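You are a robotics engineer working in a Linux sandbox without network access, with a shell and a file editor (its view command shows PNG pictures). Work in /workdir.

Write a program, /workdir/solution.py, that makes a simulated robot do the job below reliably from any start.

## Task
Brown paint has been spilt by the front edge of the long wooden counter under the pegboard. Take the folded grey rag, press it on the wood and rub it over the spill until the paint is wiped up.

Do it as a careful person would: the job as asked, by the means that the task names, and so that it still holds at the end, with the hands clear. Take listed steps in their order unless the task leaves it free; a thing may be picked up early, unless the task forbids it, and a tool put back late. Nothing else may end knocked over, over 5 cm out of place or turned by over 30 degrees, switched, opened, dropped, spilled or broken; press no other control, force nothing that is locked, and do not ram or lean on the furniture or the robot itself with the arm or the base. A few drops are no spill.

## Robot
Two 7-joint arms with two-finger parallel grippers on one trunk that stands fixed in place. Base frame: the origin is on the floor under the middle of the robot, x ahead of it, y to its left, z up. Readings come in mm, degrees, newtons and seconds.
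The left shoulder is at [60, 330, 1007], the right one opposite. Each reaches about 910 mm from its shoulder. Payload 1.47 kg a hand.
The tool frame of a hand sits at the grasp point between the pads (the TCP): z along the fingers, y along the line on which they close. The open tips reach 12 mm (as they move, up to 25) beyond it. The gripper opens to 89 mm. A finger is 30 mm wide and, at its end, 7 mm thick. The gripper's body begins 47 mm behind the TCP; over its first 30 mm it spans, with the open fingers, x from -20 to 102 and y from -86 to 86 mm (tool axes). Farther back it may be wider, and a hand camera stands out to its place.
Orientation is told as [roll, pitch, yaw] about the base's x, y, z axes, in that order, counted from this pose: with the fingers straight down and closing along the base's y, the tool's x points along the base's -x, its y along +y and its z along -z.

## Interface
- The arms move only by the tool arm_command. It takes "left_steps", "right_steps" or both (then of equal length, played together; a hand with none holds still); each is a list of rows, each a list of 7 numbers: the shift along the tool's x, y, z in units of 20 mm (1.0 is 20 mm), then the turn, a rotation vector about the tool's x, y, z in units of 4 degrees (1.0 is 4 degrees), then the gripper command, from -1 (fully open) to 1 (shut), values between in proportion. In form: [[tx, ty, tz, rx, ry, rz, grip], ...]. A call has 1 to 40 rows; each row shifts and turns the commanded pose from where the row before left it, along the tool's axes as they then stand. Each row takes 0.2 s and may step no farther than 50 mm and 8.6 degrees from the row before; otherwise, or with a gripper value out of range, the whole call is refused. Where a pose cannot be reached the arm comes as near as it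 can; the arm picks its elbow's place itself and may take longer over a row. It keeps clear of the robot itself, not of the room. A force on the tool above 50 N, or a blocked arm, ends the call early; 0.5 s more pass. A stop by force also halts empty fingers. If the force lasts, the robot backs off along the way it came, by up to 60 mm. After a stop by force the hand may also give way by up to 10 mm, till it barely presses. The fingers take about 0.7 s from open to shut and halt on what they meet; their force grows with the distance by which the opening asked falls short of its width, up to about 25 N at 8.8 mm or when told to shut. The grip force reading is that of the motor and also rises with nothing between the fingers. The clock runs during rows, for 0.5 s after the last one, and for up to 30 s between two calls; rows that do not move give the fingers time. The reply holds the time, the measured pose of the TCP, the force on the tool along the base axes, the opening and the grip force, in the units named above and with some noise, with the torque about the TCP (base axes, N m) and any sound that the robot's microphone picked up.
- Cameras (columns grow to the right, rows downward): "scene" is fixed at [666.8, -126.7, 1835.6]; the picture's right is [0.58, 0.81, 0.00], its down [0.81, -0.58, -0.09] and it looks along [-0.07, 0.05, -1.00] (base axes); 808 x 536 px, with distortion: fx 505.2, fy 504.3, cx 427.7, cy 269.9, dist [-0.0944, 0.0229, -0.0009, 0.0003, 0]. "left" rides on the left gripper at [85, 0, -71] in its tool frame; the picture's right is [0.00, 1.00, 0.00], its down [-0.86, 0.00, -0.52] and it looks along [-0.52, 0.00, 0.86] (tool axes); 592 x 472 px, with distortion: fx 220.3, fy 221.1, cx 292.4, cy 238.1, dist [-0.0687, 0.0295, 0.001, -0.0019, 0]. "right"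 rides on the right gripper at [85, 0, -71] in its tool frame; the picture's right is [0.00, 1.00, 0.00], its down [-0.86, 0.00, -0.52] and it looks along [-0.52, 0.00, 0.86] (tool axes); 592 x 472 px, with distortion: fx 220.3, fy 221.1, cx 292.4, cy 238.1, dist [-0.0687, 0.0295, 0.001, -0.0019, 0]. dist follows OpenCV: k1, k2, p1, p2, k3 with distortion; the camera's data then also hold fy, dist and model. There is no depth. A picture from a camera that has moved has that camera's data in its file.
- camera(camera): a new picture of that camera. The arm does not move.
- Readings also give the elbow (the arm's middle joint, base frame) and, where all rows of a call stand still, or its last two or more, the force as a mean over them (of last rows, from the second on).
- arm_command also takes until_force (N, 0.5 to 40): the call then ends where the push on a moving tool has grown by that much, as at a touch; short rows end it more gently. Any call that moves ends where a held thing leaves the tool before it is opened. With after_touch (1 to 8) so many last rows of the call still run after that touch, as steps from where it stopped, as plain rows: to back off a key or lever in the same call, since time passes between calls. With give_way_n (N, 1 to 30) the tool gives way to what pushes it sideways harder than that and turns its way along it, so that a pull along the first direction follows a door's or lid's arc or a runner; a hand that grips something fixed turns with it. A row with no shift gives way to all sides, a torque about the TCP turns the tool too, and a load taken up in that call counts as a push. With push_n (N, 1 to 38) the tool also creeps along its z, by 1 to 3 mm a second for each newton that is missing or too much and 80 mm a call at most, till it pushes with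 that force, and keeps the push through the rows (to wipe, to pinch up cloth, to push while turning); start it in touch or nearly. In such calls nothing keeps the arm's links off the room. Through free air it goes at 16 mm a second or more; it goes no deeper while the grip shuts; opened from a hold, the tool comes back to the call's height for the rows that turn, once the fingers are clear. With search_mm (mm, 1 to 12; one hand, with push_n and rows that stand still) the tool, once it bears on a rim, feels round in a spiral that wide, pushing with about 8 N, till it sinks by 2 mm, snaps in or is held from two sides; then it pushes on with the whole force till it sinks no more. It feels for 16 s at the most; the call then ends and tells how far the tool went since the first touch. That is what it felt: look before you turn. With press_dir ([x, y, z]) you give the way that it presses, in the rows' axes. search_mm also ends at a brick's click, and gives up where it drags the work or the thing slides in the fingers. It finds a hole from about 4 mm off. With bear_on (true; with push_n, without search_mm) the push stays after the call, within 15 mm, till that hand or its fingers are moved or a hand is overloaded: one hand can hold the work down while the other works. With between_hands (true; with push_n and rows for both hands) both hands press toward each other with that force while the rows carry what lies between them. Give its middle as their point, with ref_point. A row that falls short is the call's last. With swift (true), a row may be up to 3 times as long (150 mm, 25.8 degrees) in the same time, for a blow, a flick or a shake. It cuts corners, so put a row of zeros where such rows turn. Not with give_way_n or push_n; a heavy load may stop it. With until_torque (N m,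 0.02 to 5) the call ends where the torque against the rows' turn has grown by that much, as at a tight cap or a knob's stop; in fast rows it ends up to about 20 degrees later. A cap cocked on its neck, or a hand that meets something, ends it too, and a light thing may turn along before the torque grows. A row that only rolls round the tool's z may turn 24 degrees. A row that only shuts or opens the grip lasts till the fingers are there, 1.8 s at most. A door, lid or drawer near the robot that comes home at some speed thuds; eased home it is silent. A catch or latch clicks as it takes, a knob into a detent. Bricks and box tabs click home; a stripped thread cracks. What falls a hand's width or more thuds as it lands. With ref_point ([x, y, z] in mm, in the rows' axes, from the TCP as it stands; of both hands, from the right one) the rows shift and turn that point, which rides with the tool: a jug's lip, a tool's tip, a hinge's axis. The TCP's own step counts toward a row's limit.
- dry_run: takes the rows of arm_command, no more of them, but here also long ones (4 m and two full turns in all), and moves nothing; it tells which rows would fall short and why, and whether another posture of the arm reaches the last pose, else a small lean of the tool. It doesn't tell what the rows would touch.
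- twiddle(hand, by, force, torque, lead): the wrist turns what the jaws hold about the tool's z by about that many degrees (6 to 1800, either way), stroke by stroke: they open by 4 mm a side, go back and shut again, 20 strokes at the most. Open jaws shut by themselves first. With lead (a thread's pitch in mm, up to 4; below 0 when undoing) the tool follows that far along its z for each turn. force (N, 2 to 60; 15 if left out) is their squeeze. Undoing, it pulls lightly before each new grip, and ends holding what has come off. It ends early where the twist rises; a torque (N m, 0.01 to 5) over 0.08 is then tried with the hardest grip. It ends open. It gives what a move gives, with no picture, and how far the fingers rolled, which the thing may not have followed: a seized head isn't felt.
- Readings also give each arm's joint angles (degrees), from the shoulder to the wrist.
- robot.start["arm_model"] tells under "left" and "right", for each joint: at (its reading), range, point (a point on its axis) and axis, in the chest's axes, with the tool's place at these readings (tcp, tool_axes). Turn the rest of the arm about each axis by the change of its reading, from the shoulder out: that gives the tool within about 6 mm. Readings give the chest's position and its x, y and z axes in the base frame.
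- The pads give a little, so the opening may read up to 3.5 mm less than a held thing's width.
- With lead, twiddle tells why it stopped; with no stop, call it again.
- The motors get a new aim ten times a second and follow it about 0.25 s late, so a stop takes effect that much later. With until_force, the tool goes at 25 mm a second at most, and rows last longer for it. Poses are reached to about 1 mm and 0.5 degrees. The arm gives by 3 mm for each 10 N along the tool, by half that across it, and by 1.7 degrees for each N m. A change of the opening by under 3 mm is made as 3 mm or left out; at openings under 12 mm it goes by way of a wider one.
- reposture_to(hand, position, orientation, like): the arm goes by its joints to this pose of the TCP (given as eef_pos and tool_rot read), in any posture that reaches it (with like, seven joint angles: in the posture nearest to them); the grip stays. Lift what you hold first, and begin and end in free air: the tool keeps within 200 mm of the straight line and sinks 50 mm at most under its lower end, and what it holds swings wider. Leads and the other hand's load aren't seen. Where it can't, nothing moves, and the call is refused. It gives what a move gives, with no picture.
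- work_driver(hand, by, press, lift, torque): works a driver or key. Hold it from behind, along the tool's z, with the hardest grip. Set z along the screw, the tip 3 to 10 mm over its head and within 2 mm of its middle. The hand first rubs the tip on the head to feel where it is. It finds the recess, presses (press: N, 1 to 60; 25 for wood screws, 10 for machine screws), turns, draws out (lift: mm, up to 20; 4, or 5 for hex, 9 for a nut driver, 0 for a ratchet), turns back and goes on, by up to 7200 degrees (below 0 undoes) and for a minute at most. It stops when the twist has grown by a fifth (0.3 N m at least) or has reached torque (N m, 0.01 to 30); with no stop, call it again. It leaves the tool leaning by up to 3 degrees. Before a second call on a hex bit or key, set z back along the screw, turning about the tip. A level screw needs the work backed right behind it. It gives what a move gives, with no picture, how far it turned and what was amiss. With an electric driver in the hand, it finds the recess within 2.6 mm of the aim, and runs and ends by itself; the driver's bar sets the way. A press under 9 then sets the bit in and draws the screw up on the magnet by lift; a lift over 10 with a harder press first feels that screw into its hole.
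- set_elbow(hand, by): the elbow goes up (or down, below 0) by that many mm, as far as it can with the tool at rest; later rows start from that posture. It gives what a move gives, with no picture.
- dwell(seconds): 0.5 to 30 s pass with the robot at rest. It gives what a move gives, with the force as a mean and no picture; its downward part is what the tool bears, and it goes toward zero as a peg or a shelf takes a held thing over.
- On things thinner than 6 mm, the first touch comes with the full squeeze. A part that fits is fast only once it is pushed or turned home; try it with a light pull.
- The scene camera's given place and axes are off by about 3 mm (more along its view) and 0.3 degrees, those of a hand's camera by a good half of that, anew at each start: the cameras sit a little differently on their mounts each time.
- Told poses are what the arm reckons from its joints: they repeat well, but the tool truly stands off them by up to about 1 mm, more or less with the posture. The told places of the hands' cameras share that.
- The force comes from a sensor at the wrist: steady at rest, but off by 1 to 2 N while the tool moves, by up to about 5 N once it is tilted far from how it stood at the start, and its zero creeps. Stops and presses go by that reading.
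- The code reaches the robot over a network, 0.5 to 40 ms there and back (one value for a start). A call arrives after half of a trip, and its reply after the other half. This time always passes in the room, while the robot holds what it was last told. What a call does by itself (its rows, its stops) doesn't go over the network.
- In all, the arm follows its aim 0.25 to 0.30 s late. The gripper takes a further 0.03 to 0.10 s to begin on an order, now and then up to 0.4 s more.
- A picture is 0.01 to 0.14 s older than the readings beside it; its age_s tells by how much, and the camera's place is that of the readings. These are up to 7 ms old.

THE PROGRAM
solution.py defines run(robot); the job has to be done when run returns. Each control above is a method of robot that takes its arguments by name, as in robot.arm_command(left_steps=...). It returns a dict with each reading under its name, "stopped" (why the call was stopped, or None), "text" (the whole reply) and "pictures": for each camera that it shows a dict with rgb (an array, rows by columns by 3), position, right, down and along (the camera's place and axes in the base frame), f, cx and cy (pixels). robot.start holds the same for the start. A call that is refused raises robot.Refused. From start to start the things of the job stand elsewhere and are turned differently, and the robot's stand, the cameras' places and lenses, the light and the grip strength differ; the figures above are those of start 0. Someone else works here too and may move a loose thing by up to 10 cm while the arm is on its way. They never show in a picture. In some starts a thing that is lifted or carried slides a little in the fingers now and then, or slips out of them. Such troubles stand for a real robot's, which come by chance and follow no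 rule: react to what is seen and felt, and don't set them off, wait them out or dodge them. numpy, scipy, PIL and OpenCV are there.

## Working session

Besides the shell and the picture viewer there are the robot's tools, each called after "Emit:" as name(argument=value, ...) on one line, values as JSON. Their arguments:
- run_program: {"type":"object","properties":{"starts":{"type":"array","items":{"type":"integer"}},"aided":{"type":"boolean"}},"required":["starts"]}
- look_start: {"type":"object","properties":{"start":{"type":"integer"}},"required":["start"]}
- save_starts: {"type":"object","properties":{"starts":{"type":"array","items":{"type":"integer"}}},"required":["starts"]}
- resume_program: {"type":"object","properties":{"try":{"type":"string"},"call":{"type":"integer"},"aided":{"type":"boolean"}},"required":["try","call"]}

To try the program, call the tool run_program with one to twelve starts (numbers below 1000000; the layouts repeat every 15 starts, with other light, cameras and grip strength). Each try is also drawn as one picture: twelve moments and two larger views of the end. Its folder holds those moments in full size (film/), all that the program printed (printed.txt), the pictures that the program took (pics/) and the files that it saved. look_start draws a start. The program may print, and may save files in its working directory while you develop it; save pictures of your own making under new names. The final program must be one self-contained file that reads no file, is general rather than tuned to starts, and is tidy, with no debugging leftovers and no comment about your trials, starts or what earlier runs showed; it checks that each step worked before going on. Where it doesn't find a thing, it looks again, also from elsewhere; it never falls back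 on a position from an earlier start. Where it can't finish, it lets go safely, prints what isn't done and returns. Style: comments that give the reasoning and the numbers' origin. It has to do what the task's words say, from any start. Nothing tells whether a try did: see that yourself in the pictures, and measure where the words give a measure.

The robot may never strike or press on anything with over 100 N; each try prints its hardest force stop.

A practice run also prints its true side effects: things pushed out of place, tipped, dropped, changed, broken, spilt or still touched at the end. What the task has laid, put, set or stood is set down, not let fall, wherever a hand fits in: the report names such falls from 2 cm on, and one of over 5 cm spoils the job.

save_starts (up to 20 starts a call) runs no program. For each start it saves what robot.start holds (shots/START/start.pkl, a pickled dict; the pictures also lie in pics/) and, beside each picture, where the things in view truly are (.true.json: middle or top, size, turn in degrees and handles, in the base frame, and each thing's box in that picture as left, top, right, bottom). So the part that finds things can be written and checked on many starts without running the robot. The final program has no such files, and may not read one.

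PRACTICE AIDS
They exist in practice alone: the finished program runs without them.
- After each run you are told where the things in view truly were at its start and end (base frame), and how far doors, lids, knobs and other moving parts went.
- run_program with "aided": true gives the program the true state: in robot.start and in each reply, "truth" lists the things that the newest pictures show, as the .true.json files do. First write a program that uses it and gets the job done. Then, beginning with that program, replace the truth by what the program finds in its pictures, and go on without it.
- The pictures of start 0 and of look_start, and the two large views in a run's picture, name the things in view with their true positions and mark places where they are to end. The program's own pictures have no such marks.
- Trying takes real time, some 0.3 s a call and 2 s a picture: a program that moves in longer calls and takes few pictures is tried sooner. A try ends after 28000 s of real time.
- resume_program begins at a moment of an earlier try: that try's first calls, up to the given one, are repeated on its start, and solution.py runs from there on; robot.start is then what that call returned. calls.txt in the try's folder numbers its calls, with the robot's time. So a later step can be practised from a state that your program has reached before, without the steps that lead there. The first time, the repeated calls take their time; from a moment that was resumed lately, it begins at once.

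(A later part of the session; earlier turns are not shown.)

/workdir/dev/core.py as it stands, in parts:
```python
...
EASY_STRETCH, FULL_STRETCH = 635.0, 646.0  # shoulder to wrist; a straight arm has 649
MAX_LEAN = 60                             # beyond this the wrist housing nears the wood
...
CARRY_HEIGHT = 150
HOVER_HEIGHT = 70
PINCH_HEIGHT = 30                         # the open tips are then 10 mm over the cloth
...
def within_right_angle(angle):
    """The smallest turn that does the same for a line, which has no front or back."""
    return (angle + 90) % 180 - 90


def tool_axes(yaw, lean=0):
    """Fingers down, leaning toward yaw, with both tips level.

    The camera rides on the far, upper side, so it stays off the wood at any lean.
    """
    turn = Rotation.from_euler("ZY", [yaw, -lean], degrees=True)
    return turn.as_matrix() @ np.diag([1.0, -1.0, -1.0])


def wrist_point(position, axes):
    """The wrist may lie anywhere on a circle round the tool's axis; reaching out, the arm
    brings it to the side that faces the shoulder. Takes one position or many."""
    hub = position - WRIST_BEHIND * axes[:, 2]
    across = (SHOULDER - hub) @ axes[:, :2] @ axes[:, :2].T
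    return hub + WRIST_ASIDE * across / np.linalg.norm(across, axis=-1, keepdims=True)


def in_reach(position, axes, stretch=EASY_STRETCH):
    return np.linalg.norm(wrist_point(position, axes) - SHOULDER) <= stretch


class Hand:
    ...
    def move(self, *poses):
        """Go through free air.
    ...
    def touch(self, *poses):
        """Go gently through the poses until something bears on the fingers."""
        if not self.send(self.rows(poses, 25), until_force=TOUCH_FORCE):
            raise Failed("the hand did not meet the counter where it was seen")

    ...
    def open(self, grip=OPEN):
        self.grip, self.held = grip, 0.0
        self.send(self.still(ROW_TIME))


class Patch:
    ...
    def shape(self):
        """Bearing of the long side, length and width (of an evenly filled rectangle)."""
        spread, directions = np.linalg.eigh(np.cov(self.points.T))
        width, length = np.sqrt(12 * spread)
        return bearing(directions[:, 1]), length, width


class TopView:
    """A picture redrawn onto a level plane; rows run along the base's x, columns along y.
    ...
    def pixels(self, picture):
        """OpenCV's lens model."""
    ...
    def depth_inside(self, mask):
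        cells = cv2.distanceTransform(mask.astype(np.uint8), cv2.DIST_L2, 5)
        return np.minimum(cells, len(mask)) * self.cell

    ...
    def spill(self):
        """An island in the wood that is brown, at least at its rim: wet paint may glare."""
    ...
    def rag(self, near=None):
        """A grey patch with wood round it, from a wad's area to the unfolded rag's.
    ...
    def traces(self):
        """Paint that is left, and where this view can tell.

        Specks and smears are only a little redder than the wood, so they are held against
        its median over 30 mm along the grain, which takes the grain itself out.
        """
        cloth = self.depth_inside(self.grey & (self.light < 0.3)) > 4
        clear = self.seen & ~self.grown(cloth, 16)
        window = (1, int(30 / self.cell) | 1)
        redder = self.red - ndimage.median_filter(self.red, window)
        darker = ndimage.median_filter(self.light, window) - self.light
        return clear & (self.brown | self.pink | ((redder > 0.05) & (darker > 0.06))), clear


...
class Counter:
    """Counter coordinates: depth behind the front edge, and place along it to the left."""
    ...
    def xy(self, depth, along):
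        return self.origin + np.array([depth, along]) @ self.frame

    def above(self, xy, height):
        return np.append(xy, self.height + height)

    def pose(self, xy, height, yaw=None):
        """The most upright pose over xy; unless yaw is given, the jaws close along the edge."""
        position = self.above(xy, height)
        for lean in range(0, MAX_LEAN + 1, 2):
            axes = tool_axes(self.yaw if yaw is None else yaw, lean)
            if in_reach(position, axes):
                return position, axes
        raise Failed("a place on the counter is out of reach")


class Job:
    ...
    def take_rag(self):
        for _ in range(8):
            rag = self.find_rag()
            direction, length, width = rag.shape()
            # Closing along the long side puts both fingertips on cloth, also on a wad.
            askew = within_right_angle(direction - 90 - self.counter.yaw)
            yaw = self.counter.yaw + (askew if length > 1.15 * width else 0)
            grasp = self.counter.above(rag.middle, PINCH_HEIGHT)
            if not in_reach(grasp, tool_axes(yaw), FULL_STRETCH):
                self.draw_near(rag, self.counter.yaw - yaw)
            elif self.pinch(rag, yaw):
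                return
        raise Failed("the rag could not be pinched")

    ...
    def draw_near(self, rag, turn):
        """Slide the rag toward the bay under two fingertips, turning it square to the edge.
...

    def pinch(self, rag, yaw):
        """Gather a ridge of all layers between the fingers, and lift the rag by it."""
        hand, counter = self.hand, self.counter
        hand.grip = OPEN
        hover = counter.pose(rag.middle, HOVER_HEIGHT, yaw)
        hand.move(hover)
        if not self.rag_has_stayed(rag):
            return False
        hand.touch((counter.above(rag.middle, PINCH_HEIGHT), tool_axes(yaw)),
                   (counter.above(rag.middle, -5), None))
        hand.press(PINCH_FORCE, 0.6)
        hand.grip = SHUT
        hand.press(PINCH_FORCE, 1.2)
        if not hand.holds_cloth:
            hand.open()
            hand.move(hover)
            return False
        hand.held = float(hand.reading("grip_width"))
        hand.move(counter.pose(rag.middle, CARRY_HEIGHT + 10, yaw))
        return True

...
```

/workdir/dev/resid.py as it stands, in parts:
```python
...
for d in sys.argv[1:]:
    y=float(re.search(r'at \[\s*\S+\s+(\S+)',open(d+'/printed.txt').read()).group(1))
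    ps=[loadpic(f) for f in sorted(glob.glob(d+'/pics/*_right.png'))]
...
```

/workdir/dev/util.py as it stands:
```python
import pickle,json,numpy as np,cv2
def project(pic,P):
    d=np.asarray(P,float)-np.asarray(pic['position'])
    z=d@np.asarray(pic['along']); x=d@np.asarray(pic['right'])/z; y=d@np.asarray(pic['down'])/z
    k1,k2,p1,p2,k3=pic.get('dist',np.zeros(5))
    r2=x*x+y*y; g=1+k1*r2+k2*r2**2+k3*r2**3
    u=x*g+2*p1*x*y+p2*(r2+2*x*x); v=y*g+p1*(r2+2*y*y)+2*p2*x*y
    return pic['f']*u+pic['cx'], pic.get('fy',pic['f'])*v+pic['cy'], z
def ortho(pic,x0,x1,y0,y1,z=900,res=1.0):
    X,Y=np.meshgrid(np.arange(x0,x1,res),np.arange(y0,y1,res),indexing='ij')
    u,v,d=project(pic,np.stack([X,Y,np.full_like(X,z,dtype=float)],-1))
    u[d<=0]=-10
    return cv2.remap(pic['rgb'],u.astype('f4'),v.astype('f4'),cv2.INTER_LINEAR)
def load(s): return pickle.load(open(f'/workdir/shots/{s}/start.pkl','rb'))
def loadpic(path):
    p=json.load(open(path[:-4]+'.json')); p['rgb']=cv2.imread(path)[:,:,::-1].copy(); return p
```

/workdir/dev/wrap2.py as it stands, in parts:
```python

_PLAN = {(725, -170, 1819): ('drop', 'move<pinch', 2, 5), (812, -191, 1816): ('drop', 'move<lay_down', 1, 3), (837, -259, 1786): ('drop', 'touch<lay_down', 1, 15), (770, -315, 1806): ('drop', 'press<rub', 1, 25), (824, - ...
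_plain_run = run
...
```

View /workdir/dev/resid.png

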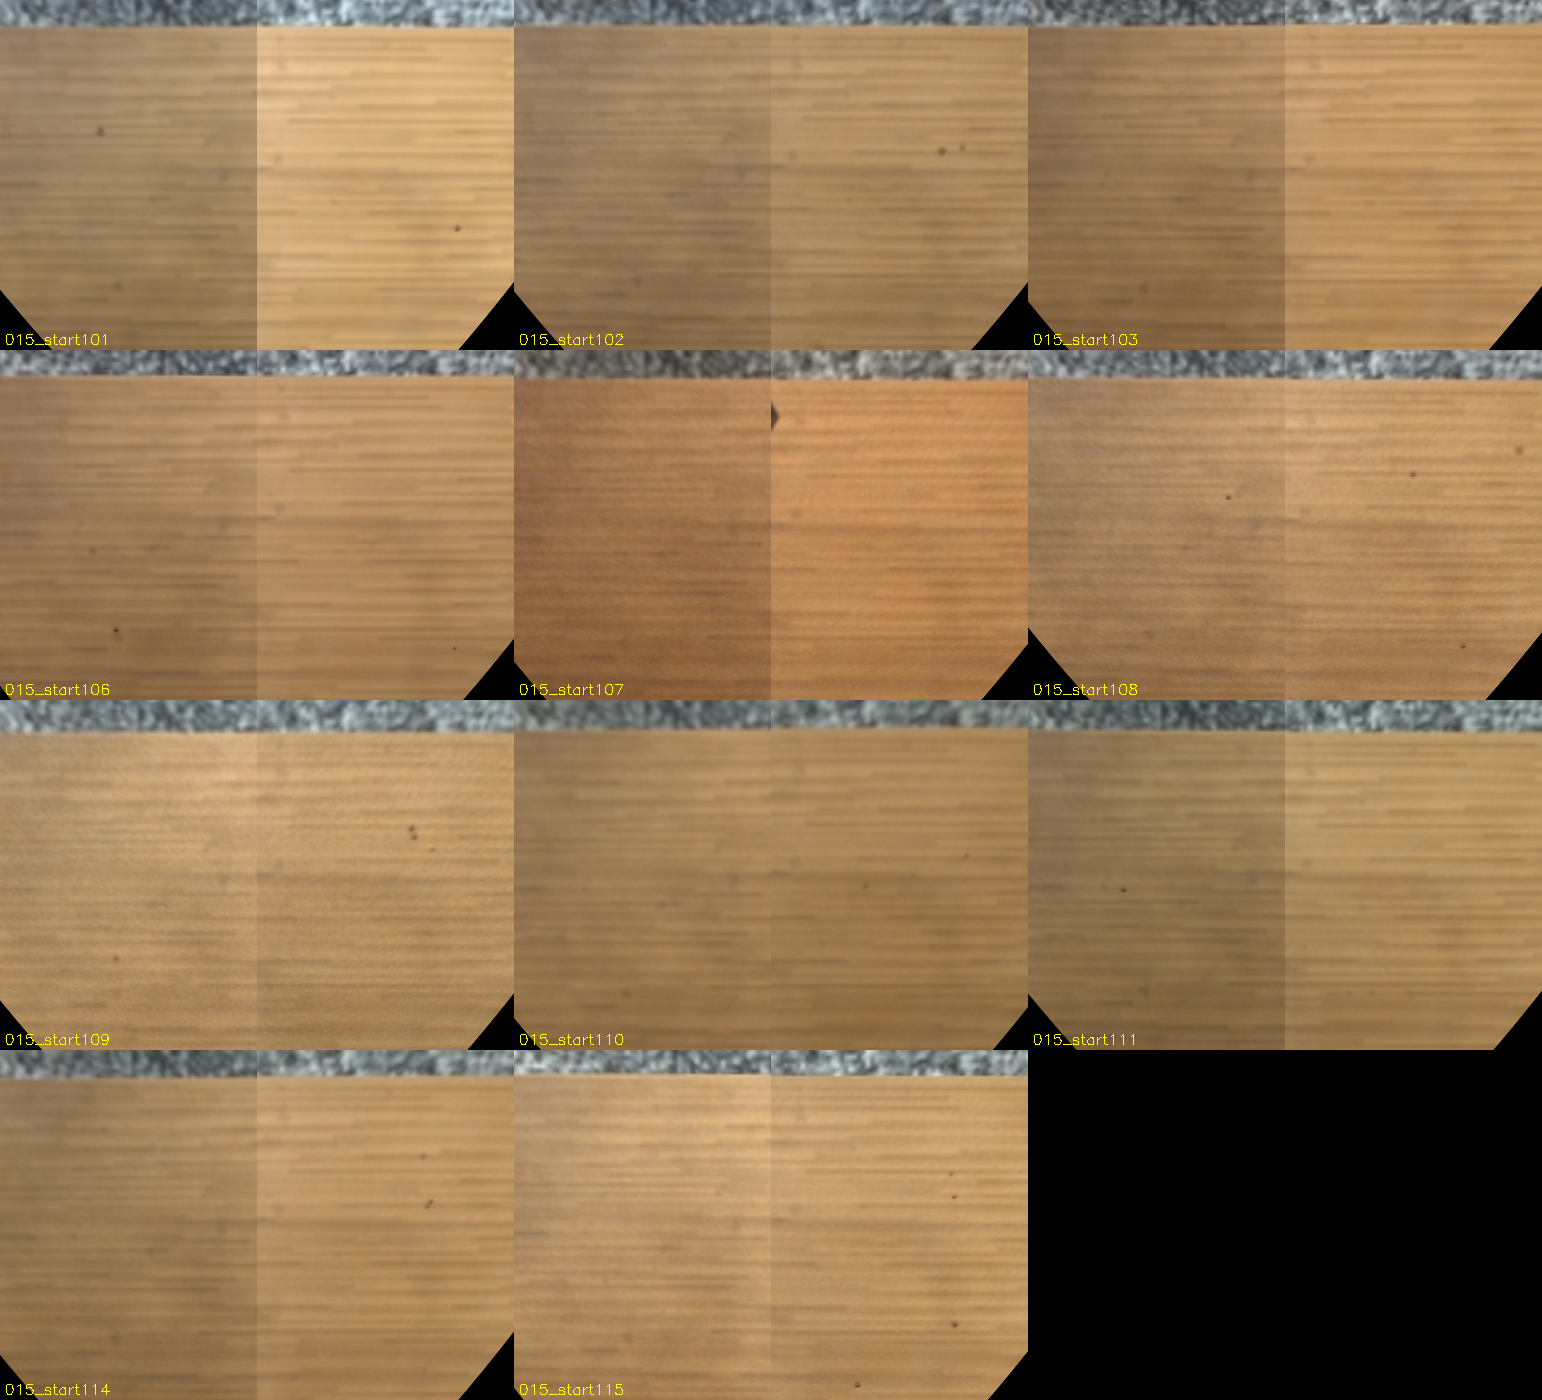

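```bash
cd /workdir; cat > dev/t5.py <<'E'
import sys,time; sys.path.insert(0,'dev')
from util import *; import core
ims=[]
C=core.Counter(900,np.array([463.,0]),np.array([1.,0]))
for f in sys.argv[1:]:
    p=loadpic(f)
    t0=time.time()
    v=core.TopView(p,900,(570,-100),170,1,True,C)
    tr,cl=v.traces(); cl&=(abs(v.right)>0.3)|(v.down<-0.6); tr&=cl
    zone=(v.xy[...,0]>467)&(v.xy[...,0]<670)&(abs(v.xy[...,1]+100)<140)
    print(f,np.round(p['position']),(tr&zone).sum(),cl[zone].mean().round(2),round(time.time()-t0,2))
    c,r=v.pixels(p); o=cv2.remap(p['rgb'],c,r,1)[:,:,::-1].copy(); o[~v.seen]//=3
    m=o.copy(); m[~cl]//=3; m[tr&zone]=(255,0,0)
    raw=cv2.resize(p['rgb'][:,:,::-1],(341,272),interpolation=cv2.INTER_AREA)
    ims.append(np.vstack([raw,o,m]))
cv2.imwrite('dev/o.png',np.hstack(ims))
E
P=runs/015_start107/pics; python dev/t5.py $P/{082,084,086,095,099}_right.png
```

```text
runs/015_start107/pics/082_right.png [ 642. -212. 1162.] 68 0.64 0.12
runs/015_start107/pics/084_right.png [ 644. -100. 1162.] 67 0.45 0.11
runs/015_start107/pics/086_right.png [ 644.   15. 1162.] 0 0.65 0.11
runs/015_start107/pics/095_right.png [ 644. -210. 1164.] 62 0.64 0.11
runs/015_start107/pics/099_right.png [ 644.   16. 1161.] 0 0.65 0.11
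```

View /workdir/dev/o.png

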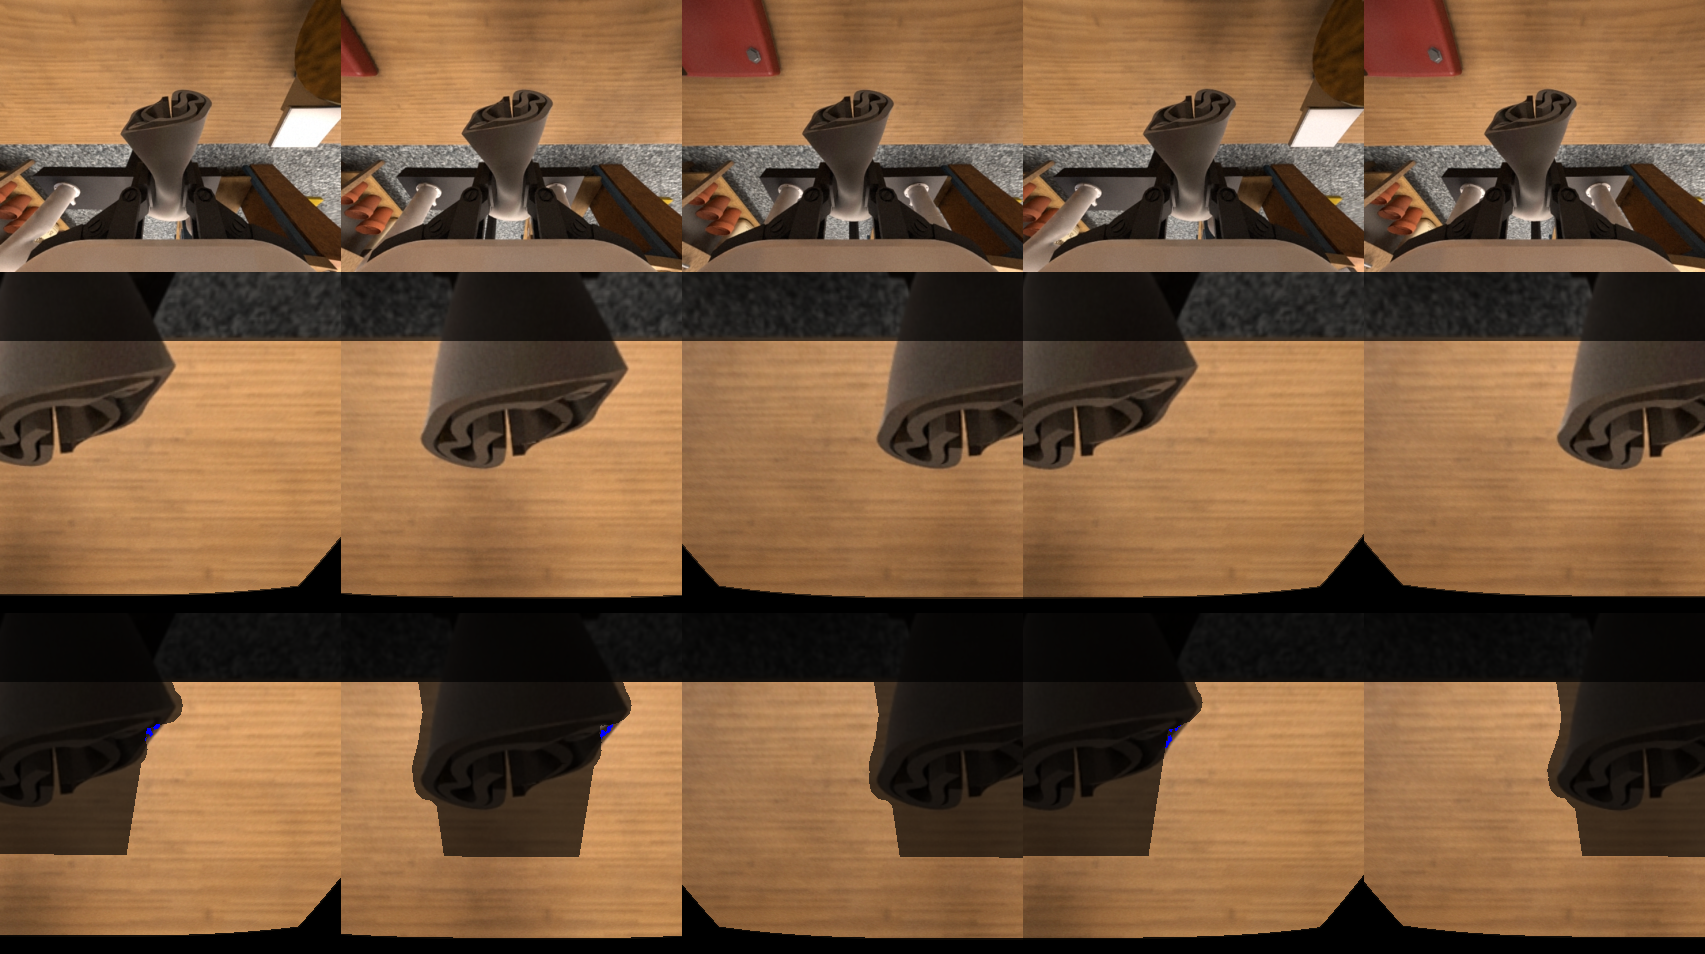

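```bash
cd /workdir; python - <<'E'
import sys,glob,re; sys.path.insert(0,'dev')
from util import *; import core
C=core.Counter(900,np.array([463.,0]),np.array([1.,0]))
np.set_printoptions(precision=2,suppress=True)
P='runs/015_start107/pics/'
for f in ['082','084','095']:
    p=loadpic(P+f+'_right.png'); v=core.TopView(p,900,(570,-100),170,1,True,C)
    tr,cl=v.traces(); cl&=(abs(v.right)>0.3)|(v.down<-0.6); tr&=cl
    big=v.depth_inside(v.seen&(v.light<-0.6))>3
    for n,m in (('fp',tr),('rag',big)):
        print(f,n,m.sum(),[np.percentile(c[m],[5,50,95]) for c in (v.red,v.yellow,v.light)], v.grey[m].mean().round(2), v.brown[m].mean().round(2))
for d in sorted(glob.glob('runs/015_*')):
    f=sorted(glob.glob(d+'/pics/*_right.png'))[1]; p=loadpic(f)
    v=core.TopView(p,900,(570,p['position'][1]+80),170,1,True,C); s=v.spill(); m=v.depth_inside(s.mask)>3
    print(d,[np.percentile(c[m],[1,50,95]) for c in (v.red,v.yellow,v.light)])
E
```

```text
082 fp 68 [array([-0.05, -0.03,  0.  ]), array([-0.22, -0.2 , -0.16]), array([-1.32, -1.07, -0.58])] 0.0 0.0
082 rag 10451 [array([-0.15, -0.08,  0.  ]), array([-0.28, -0.21, -0.07]), array([-1.68, -0.95, -0.64])] 0.44 0.0
084 fp 67 [array([-0.05, -0.03,  0.  ]), array([-0.22, -0.19, -0.15]), array([-1.28, -1.07, -0.71])] 0.0 0.0
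084 rag 9713 [array([-0.15, -0.07,  0.03]), array([-0.26, -0.2 , -0.03]), array([-1.78, -0.95, -0.67])] 0.34 0.0
095 fp 62 [array([-0.04, -0.02,  0.  ]), array([-0.21, -0.18, -0.15]), array([-1.34, -0.91, -0.51])] 0.0 0.0
095 rag 10932 [array([-0.15, -0.07,  0.01]), array([-0.27, -0.21, -0.05]), array([-1.76, -0.98, -0.65])] 0.4 0.0
runs/015_start100 [array([-0.12,  0.32,  0.35]), array([-0.28,  0.25,  0.31]), array([-0.71, -0.64, -0.45])]
runs/015_start101 [array([-0.07,  0.32,  0.33]), array([-0.26,  0.25,  0.27]), array([-0.68, -0.62, -0.43])]
runs/015_start102 [array([-0.07,  0.31,  0.33]), array([-0.27,  0.25,  0.28]), array([-0.7 , -0.66, -0.41])]
runs/015_start103 [array([-0.07,  0.33,  0.34]), array([-0.27,  0.26,  0.3 ]), array([-0.71, -0.66, -0.49])]
runs/015_start106 [array([-0.09,  0.33,  0.34]), array([-0.27,  0.26,  0.29]), array([-0.71, -0.65, -0.44])]
runs/015_start107 [array([-0.09,  0.33,  0.35]), array([-0.29,  0.27,  0.34]), array([-0.74, -0.67, -0.45])]
runs/015_start108 [array([-0.09,  0.31,  0.33]), array([-0.27,  0.25,  0.3 ]), array([-0.69, -0.62, -0.39])]
runs/015_start109 [array([-0.04,  0.32,  0.35]), array([-0.25,  0.26,  0.31]), array([-0.72, -0.65, -0.5 ])]
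runs/015_start110 [array([-0.08,  0.33,  0.34]), array([-0.29,  0.28,  0.31]), array([-0.72, -0.66, -0.44])]
runs/015_start111 [array([-0.06,  0.32,  0.33]), array([-0.27,  0.27,  0.31]), array([-0.73, -0.68, -0.53])]
runs/015_start114 [array([-0.06,  0.33,  0.34]), array([-0.28,  0.27,  0.31]), array([-0.71, -0.65, -0.51])]
runs/015_start115 [array([-0.09,  0.32,  0.34]), array([-0.29,  0.25,  0.29]), array([-0.71, -0.65, -0.45])]
```

```bash
cd /workdir; cat > dev/passes.py <<'E'
"""merged left/right residue views after every pass, per run"""
import sys,glob,re; sys.path.insert(0,'/workdir/dev')
from util import *
rows=[]
for d in sys.argv[1:]:
    y=float(re.search(r'at \[\s*\S+\s+(\S+)',open(d+'/printed.txt').read()).group(1))
    ps=[loadpic(f) for f in sorted(glob.glob(d+'/pics/*_right.png'))]
    L=[p for p in ps if p['position'][0]<660 and p['position'][2]>1140]
    A=[p for p in L if p['position'][1]<y-100]; B=[p for p in L if p['position'][1]>y+100]
    ims=[]
    for a,b in list(zip(A,B))[:3]:
        oa,ob=(ortho(p,445,690,y-180,y+180,res=.7) for p in (a,b)); h=oa.shape[1]//2
        o=np.hstack([ob[:,:h],oa[:,h:]])[:,:,::-1].copy()
        for k in range(-150,151,50): c=int((k+180)/.7); cv2.line(o,(c,0),(c,8),(0,255,0)); cv2.putText(o,str(k),(c-14,20),0,.4,(0,255,0))
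        cv2.putText(o,d.split('/')[1],(4,o.shape[0]-6),0,.5,(0,255,255),1); ims.append(o[:350,:514])
    while len(ims)<3: ims.append(ims[0]*0)
    rows.append(np.hstack(ims))
cv2.imwrite('dev/resid.png',np.vstack(rows))
E
python dev/passes.py runs/015_start108 runs/015_start109 runs/015_start114 runs/015_start115; grep -v '^ *$' runs/015_start115/printed.txt | cut -c1-130 | sed -n '24,80p'
```

```text
#22 t=36 press<pinch p=[700.0, -72.0, 931.0] r=[-0.0, 1.0, 179.0] F=[0.2, 0.3, 10.4] w=12.1 el=[296.0, -216.0, 1149.0] 
#23 t=38 move<pinch p=[700.0, -74.0, 1054.0] r=[0.0, 11.0, 179.0] F=[0.0, 0.2, -0.1] w=12.1 el=[267.0, -221.0, 1191.0] 
#24 t=39 move<lay_down p=[570.0, -139.0, 1051.0] r=[-0.0, 0.0, 180.0] F=[0.1, 0.3, -0.2] w=12.1 el=[164.0, -275.0, 1280.0] 
#25 t=47 touch<lay_down p=[570.0, -10.0, 938.0] r=[0.0, 0.0, 180.0] F=[0.0, 0.6, 2.8] w=11.5 el=[201.0, -214.0, 1242.0] stopped in
#26 t=48 touch<lay_down p=[570.0, -10.0, 938.0] r=[0.0, 0.0, 180.0] F=[0.0, 0.6, 2.8] w=11.5 el=[201.0, -214.0, 1242.0] 
#27 t=57 press<rub p=[569.0, -33.0, 935.0] r=[-0.0, 1.0, -180.0] F=[-0.2, 4.8, 12.5] w=11.5 el=[194.0, -227.0, 1252.0] 
#28 t=61 press<rub p=[570.0, -103.0, 935.0] r=[-0.0, 1.0, -180.0] F=[0.5, 4.8, 11.9] w=11.5 el=[180.0, -254.0, 1269.0] 
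#29 t=63 move<lift p=[571.0, -108.0, 1052.0] r=[0.0, -1.0, 180.0] F=[0.6, 0.4, -0.5] w=11.5 el=[177.0, -261.0, 1272.0] 
#30 t=64 move<look_for_paint p=[554.0, -162.0, 1091.0] r=[0.0, -0.0, 180.0] F=[-0.1, 0.1, -0.4] w=11.5 el=[151.0, -287.0, 1287.0] 
#31 camera right look_for_paint<wipe [556.0, -161.0, 1041.0]
#32 t=66 move<look_for_paint p=[554.0, -50.0, 1092.0] r=[0.0, 0.0, -180.0] F=[0.0, 0.4, -0.8] w=11.5 el=[182.0, -246.0, 1265.0] 
#33 camera right look_for_paint<wipe [556.0, -53.0, 1041.0]
#34 t=67 move<look_for_paint p=[555.0, 65.0, 1092.0] r=[-0.0, 4.0, 180.0] F=[0.1, -0.6, -0.2] w=11.5 el=[218.0, -187.0, 1215.0] 
#35 camera right look_for_paint<wipe [560.0, 63.0, 1042.0]
After pass 1, 60 mm2 of paint show.
#36 t=68 move<lay_down p=[524.0, -27.0, 1052.0] r=[0.0, -0.0, -180.0] F=[0.2, 0.3, -0.5] w=11.5 el=[162.0, -251.0, 1275.0] 
#37 t=76 touch<lay_down p=[526.0, -156.0, 939.0] r=[0.0, 0.0, -180.0] F=[0.6, 0.4, 2.5] w=11.5 el=[138.0, -292.0, 1292.0] stopped 
#38 t=77 touch<lay_down p=[526.0, -156.0, 939.0] r=[0.0, 0.0, -180.0] F=[0.4, 0.3, 2.4] w=11.5 el=[138.0, -292.0, 1292.0] 
#39 t=86 press<rub p=[562.0, -42.0, 935.0] r=[-1.0, 0.0, -180.0] F=[-0.3, 4.3, 12.2] w=12.1 el=[191.0, -243.0, 1260.0] 
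#40 t=94 press<rub p=[631.0, 61.0, 936.0] r=[-0.0, 0.0, -180.0] F=[-4.0, -0.1, 12.3] w=12.1 el=[277.0, -177.0, 1141.0] 
#41 t=99 press<rub p=[634.0, -140.0, 935.0] r=[-1.0, 1.0, -180.0] F=[0.1, 4.4, 12.3] w=12.1 el=[228.0, -263.0, 1244.0] 
#42 t=101 move<lift p=[634.0, -143.0, 1052.0] r=[1.0, -1.0, -180.0] F=[0.5, 0.2, -0.2] w=11.5 el=[232.0, -263.0, 1240.0] 
#43 t=102 move<look_for_paint p=[555.0, -162.0, 1092.0] r=[0.0, -0.0, 180.0] F=[-0.2, 0.3, -0.2] w=11.5 el=[153.0, -293.0, 1287.0]
#44 camera right look_for_paint<wipe [556.0, -161.0, 1042.0]
#45 t=104 move<look_for_paint p=[555.0, -50.0, 1092.0] r=[-0.0, 0.0, 180.0] F=[0.2, 0.0, -0.2] w=11.5 el=[188.0, -254.0, 1265.0] 
#46 camera right look_for_paint<wipe [557.0, -51.0, 1042.0]
#47 t=105 move<look_for_paint p=[554.0, 65.0, 1091.0] r=[0.0, 4.0, 180.0] F=[0.3, 0.2, -0.1] w=11.5 el=[224.0, -193.0, 1214.0] 
#48 camera right look_for_paint<wipe [559.0, 65.0, 1041.0]
After pass 2, 18 mm2 of paint show.
#49 t=107 move<lay_down p=[565.0, -64.0, 1052.0] r=[-0.0, 0.0, -180.0] F=[-0.1, 0.7, -0.2] w=11.5 el=[186.0, -260.0, 1268.0] 
#50 t=115 touch<lay_down p=[566.0, 66.0, 938.0] r=[0.0, 0.0, 180.0] F=[0.3, 0.5, 2.6] w=11.5 el=[231.0, -197.0, 1211.0] stopped in
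#51 t=116 touch<lay_down p=[566.0, 66.0, 938.0] r=[0.0, -0.0, 180.0] F=[0.6, 1.2, 2.5] w=11.5 el=[231.0, -198.0, 1212.0] 
#52 t=124 press<rub p=[623.0, -158.0, 935.0] r=[-0.0, 1.0, 180.0] F=[0.5, 4.7, 11.7] w=11.5 el=[218.0, -278.0, 1254.0] 
#53 t=125 move<lift p=[623.0, -162.0, 1051.0] r=[0.0, -1.0, 180.0] F=[0.2, 0.3, -0.8] w=11.5 el=[219.0, -279.0, 1253.0] 
#54 t=126 move<look_for_paint p=[554.0, -162.0, 1093.0] r=[0.0, 0.0, -180.0] F=[0.2, 0.4, -0.1] w=11.5 el=[153.0, -297.0, 1288.0] 
#55 camera right look_for_paint<wipe [556.0, -163.0, 1043.0]
#56 t=129 move<look_for_paint p=[555.0, -51.0, 1091.0] r=[0.0, 0.0, -180.0] F=[0.3, 0.2, -0.2] w=11.5 el=[190.0, -259.0, 1265.0] 
#57 camera right look_for_paint<wipe [556.0, -50.0, 1041.0]
#58 t=130 move<look_for_paint p=[555.0, 65.0, 1091.0] r=[0.0, 4.0, 180.0] F=[0.2, 0.1, -0.5] w=11.5 el=[229.0, -195.0, 1212.0] 
#59 camera right look_for_paint<wipe [560.0, 64.0, 1040.0]
After pass 3, 11 mm2 of paint show.
#60 t=131 move<lift p=[554.0, 65.0, 1061.0] r=[-0.0, -0.0, -180.0] F=[-0.2, 0.5, -0.9] w=11.5 el=[235.0, -197.0, 1207.0] 
#61 t=133 move<lay_down p=[697.0, 17.0, 1054.0] r=[0.0, 20.0, -180.0] F=[0.0, 0.3, 0.0] w=11.5 el=[261.0, -205.0, 1187.0] 
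#62 t=141 touch<lay_down p=[697.0, -113.0, 944.0] r=[-0.0, 0.0, -180.0] F=[-0.1, 1.1, 2.3] w=11.5 el=[294.0, -255.0, 1176.0] stopp
#63 t=142 touch<lay_down p=[697.0, -112.0, 944.0] r=[0.0, 0.0, -180.0] F=[0.0, 0.9, 2.5] w=11.5 el=[294.0, -254.0, 1174.0] 
#64 t=144 open<put_down p=[696.0, -113.0, 942.0] r=[0.0, 0.0, -180.0] F=[0.1, -0.2, 0.6] w=57.6 el=[293.0, -254.0, 1176.0] 
#65 t=146 move<lift p=[697.0, -112.0, 1063.0] r=[0.0, 8.0, -180.0] F=[0.2, 0.3, 0.1] w=57.6 el=[277.0, -253.0, 1195.0] 
#66 t=147 move<look_for_rag p=[639.0, -48.0, 1086.0] r=[0.0, 10.0, -180.0] F=[0.0, 0.4, 0.1] w=57.6 el=[229.0, -245.0, 1237.0] 
#67 camera right rag_view<look_for_rag<find_rag [702.0, -83.0, 914.0]
#68 t=149 move<stand_back p=[465.0, -133.0, 1141.0] r=[0.0, 0.0, -180.0] F=[0.2, 0.2, 0.4] w=57.6 el=[90.0, -315.0, 1303.0] 
The paint is wiped up and the rag lies on the counter.
```

View /workdir/dev/resid.png

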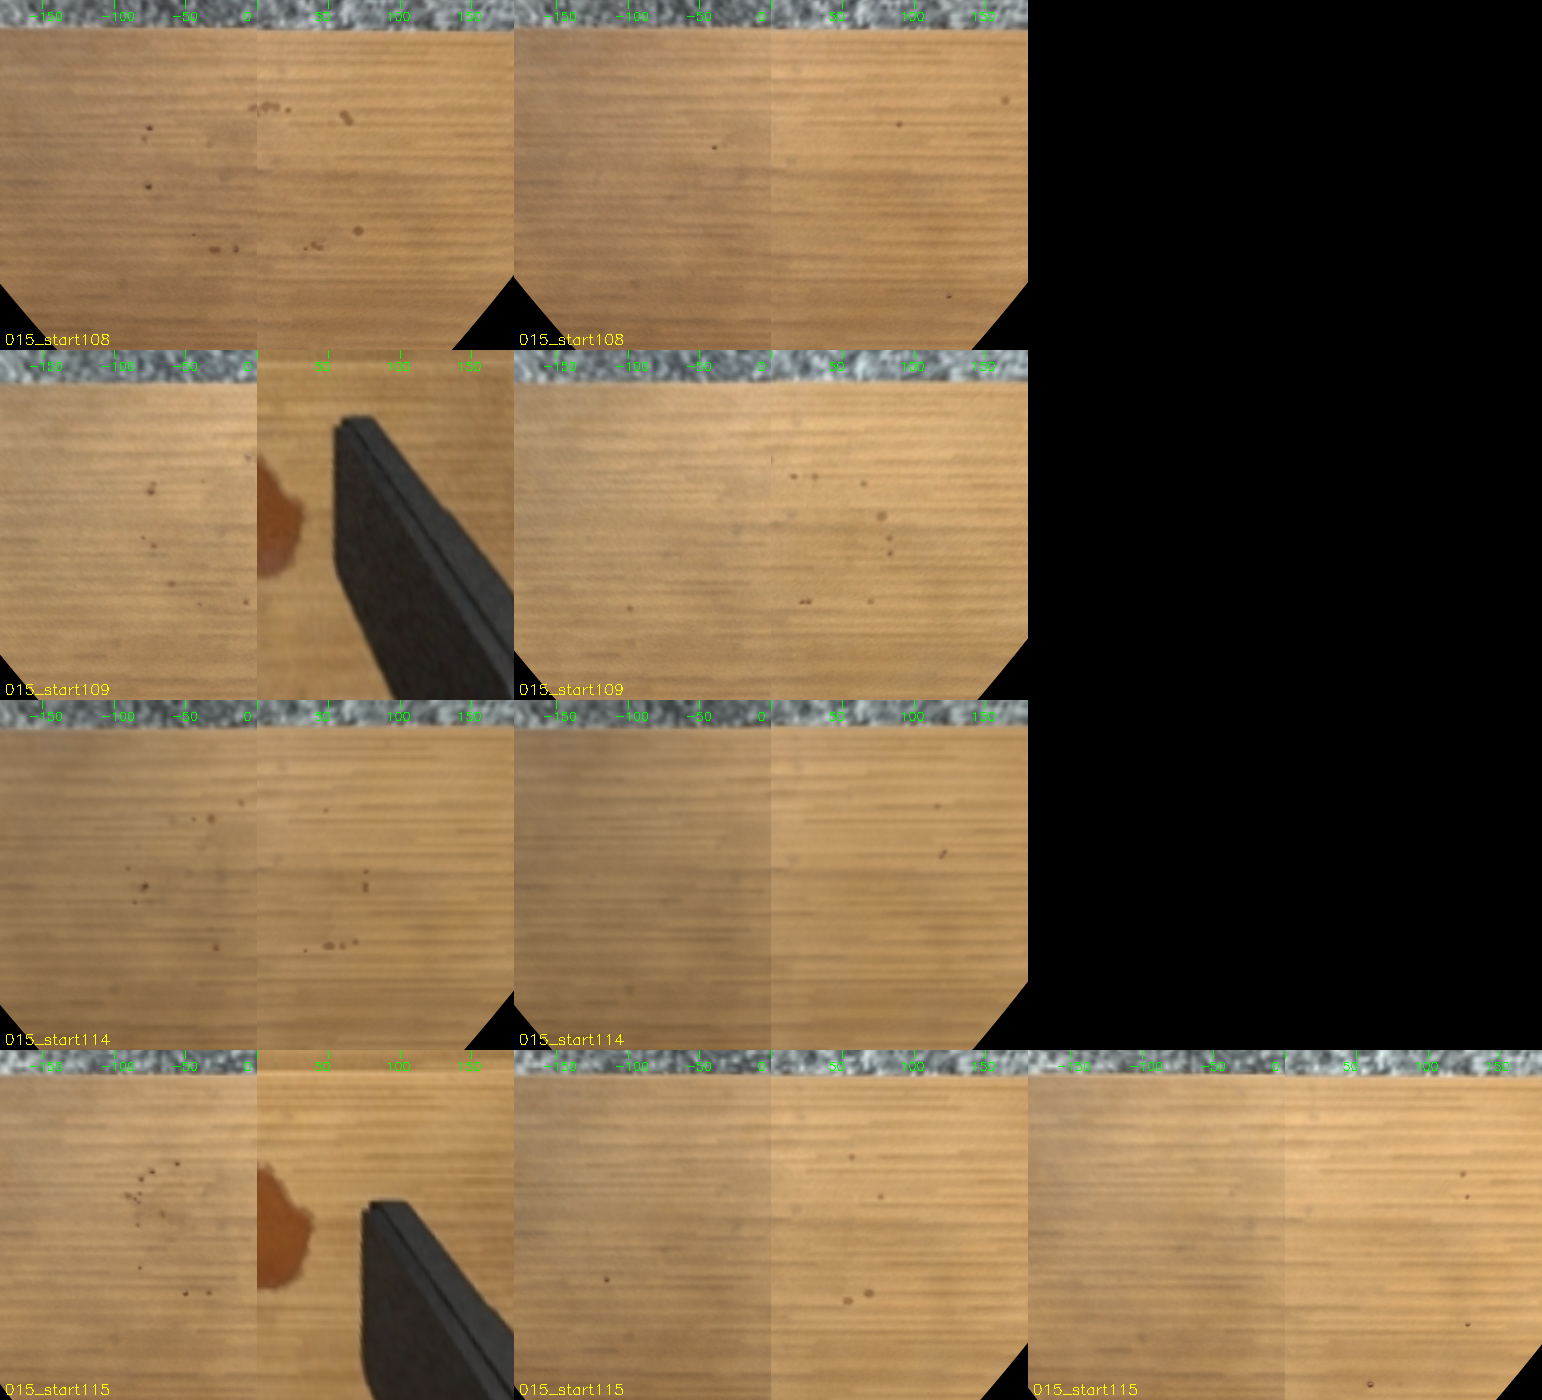

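```bash
cd /workdir; python - <<'E'
s=open('dev/core.py').read()
def rep(a,b):
    global s
    assert s.count(a)==1,(s.count(a),a)
    s=s.replace(a,b)
rep('''def tool_axes(yaw, lean=0):
    """Fingers down, leaning toward yaw, with both tips level.

    The camera rides on the far, upper side, so it stays off the wood at any lean.
    """
    turn = Rotation.from_euler("ZY", [yaw, -lean], degrees=True)
''','''def tool_axes(yaw, lean=0, twist=0):
    """Fingers down and leaning toward yaw, then twisted about their own axis.

    Untwisted, both tips are level and the camera rides on the far, upper side, so it
    stays off the wood at any lean.
    """
    turn = Rotation.from_euler("ZYZ", [yaw, -lean, twist], degrees=True)
''')
rep('''    def pose(self, xy, height, yaw=None):
        """The most upright pose over xy; unless yaw is given, the jaws close along the edge."""
        position = self.above(xy, height)
        for lean in range(0, MAX_LEAN + 1, 2):
            axes = tool_axes(self.yaw if yaw is None else yaw, lean)
''','''    def pose(self, xy, height, twist=0):
        """The most upright pose over xy; without a twist, the jaws close along the edge."""
        position = self.above(xy, height)
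        for lean in range(0, MAX_LEAN + 1, 2):
            axes = tool_axes(self.yaw, lean, twist)
''')
rep('''            askew = within_right_angle(direction - 90 - self.counter.yaw)
            yaw = self.counter.yaw + (askew if length > 1.15 * width else 0)
            grasp = self.counter.above(rag.middle, PINCH_HEIGHT)
            if not in_reach(grasp, tool_axes(yaw), FULL_STRETCH):
                self.draw_near(rag, self.counter.yaw - yaw)
            elif self.pinch(rag, yaw):
                return
''','''            oblong = length > 1.15 * width
            askew = within_right_angle(direction - 90 - self.counter.yaw) if oblong else 0
            grasp = self.counter.above(rag.middle, PINCH_HEIGHT)
            if not in_reach(grasp, tool_axes(0), FULL_STRETCH):
                self.draw_near(rag, -askew)
            elif self.pinch(rag, askew):
                return
''')
rep("    def pinch(self, rag, yaw):","    def pinch(self, rag, twist):")
rep("hover = counter.pose(rag.middle, HOVER_HEIGHT, yaw)","hover = counter.pose(rag.middle, HOVER_HEIGHT, twist)")
rep("hand.touch((counter.above(rag.middle, PINCH_HEIGHT), tool_axes(yaw)),","hand.touch((counter.above(rag.middle, PINCH_HEIGHT), tool_axes(counter.yaw + twist)),")
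rep("hand.move(counter.pose(rag.middle, CARRY_HEIGHT + 10, yaw))","hand.move(counter.pose(rag.middle, CARRY_HEIGHT + 10, twist))")
rep('''        cloth = self.depth_inside(self.grey & (self.light < 0.3)) > 4
''','''        shaded = self.seen & ~self.brown & (self.light < -0.8)   # folds are darker than paint
        cloth = self.depth_inside(shaded | (self.grey & (self.light < 0.3))) > 4
''')
open('dev/core.py','w').write(s)
E
P=runs/015_start107/pics; python dev/t5.py $P/{082,084,095,097,110}_right.png
python - <<'E'
import sys,glob,re; sys.path.insert(0,'/workdir/dev')
from util import *; import core, core_v3
# old against new trace counts on all residue pictures and on the untouched spill
for d in sorted(glob.glob('/workdir/runs/015_*')):
    y=float(re.search(r'at \[\s*\S+\s+(\S+)',open(d+'/printed.txt').read()).group(1)); out=[]
    for f in sorted(glob.glob(d+'/pics/*_right.png'))[1:]:
        p=loadpic(f)
        if not(p['position'][0]<660 and p['position'][2]>1140): continue
        n=[]
        for m in (core_v3,core):
            C=m.Counter(900,np.array([463.,0]),np.array([1.,0]))
            v=m.TopView(p,900,(570,y),170,1,True,C); tr,cl=v.traces(); tr&=cl&((abs(v.right)>0.3)|(v.down<-0.6))
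            n.append(int((tr&(v.xy[...,0]<670)&(abs(v.xy[...,1]-y)<140)).sum()))
        out.append(n[0] if n[0]==n[1] else tuple(n))
    print(d[-3:],out)
E
```

```text
runs/015_start107/pics/082_right.png [ 642. -212. 1162.] 0 0.63 0.13
runs/015_start107/pics/084_right.png [ 644. -100. 1162.] 0 0.44 0.12
runs/015_start107/pics/095_right.png [ 644. -210. 1164.] 0 0.63 0.11
runs/015_start107/pics/097_right.png [ 644. -100. 1163.] 0 0.44 0.12
runs/015_start107/pics/110_right.png [ 644. -100. 1164.] 0 0.42 0.11
100 [3039, 2338]
101 [2659, 2561, 0, (118, 111), 479, 11, 0, 35, 1, 2, 6]
102 [2715, 2210, 0, 0, 0, 0, 7, 7, 0]
103 [2697, 2808, 0, 1, 0, 0, 0, 0, 0]
106 [2890, 2325, 121, 35, 99, 24, 31, (25, 16), 10, 11, 10]
107 [3214, 2398, 39, 8, 76, 1, 0, 0, (68, 0), (67, 0), 0, (62, 0), (114, 0), 0, (66, 0), (73, 0), 0, (27, 0), (5, 0), 0, (13, 0), (9, 0), 0, (11, 0), (6, 0), 0]
108 [2203, 2897, 82, 21, 52, 6, 4, 5]
109 [2889, 2601, 20, 5, 34, 3, 3, 2]
110 [3247, 2446, 36, 31, 38, 0, 0, 0]
111 [3109, 2468, 40, 13, 24, 0, 3, 0]
114 [2942, 2880, 41, (20, 17), 36, 0, 0, 0]
115 [2403, 2993, 35, 3, 27, 3, 16, 6, 10, 9, 0]
```

```bash
cd /workdir; python - <<'E'
import sys,re; sys.path.insert(0,'dev')
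from util import *
plans={100:('drop','move<pinch',2,5),107:('drop','move<lay_down',3,3),104:('shift','move<pinch',1,((0,0),(30,40),0,40)),105:('shift','move<draw_near',1,((-20,0),(-90,30),0,0)),
112:('drop','move<pinch',2,4),113:('drop','move<lift',2,4),116:('drop','move<look_for_paint',1,4),115:('shift','move<draw_near',1,((-40,-45),(0,90),0,0))}
P={tuple(int(round(v)) for v in load(s)['pictures']['scene']['position']):p for s,p in plans.items()}
s=open('dev/wrap2.py').read()
s=re.sub(r'_PLAN = .*\n','_PLAN = '+repr(P)+'\n',s,count=1)
open('dev/wrap2.py','w').write(s)
E
cp dev/core.py dev/core_v4.py; cat dev/core.py dev/wrap2.py > solution.py; python -c "import solution"; python - <<'E'
import sys; sys.path.insert(0,'/workdir/dev')
from core import *
# harness shove in start 115 (+50 layout): wrist clearance to the buffer's shaft end
for q in ((861,-136),(861,-46)):
    for l in range(0,61,2):
        if all(in_reach(np.append(p,z),tool_axes(0,l),642) for p in ((861,-136),(861,-46)) for z in (931,965)): break
    w=wrist_point(np.append(q,931),tool_axes(0,l)); print(l,w.round(), w[1]-95+268)
E
```

```text
44 [ 638. -162. 1059.] 10.586245422272441
44 [ 641.  -82. 1062.] 90.75382211639075
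```

```bash
cd /workdir; sed -i "s/((-40, -45), (0, 90), 0, 0)/((-42, -10), (0, 90), 0, 0)/" dev/wrap2.py; grep -c "(-42, -10)" dev/wrap2.py; cat dev/core.py dev/wrap2.py > solution.py; python - <<'E'
import sys; sys.path.insert(0,'/workdir/dev')
from core import *
Q=((859,-101),(859,-11))
for q in Q:
    for l in range(0,61,2):
        if all(in_reach(np.append(p,z),tool_axes(0,l),642) for p in Q for z in (931,965)): break
    w=wrist_point(np.append(q,931),tool_axes(0,l)); print(l,w.round(), w[1]-95+268)
E
```

```text
1
48 [ 630. -134. 1045.] 39.172458674268654
48 [ 633.  -53. 1049.] 119.82181615652115
```

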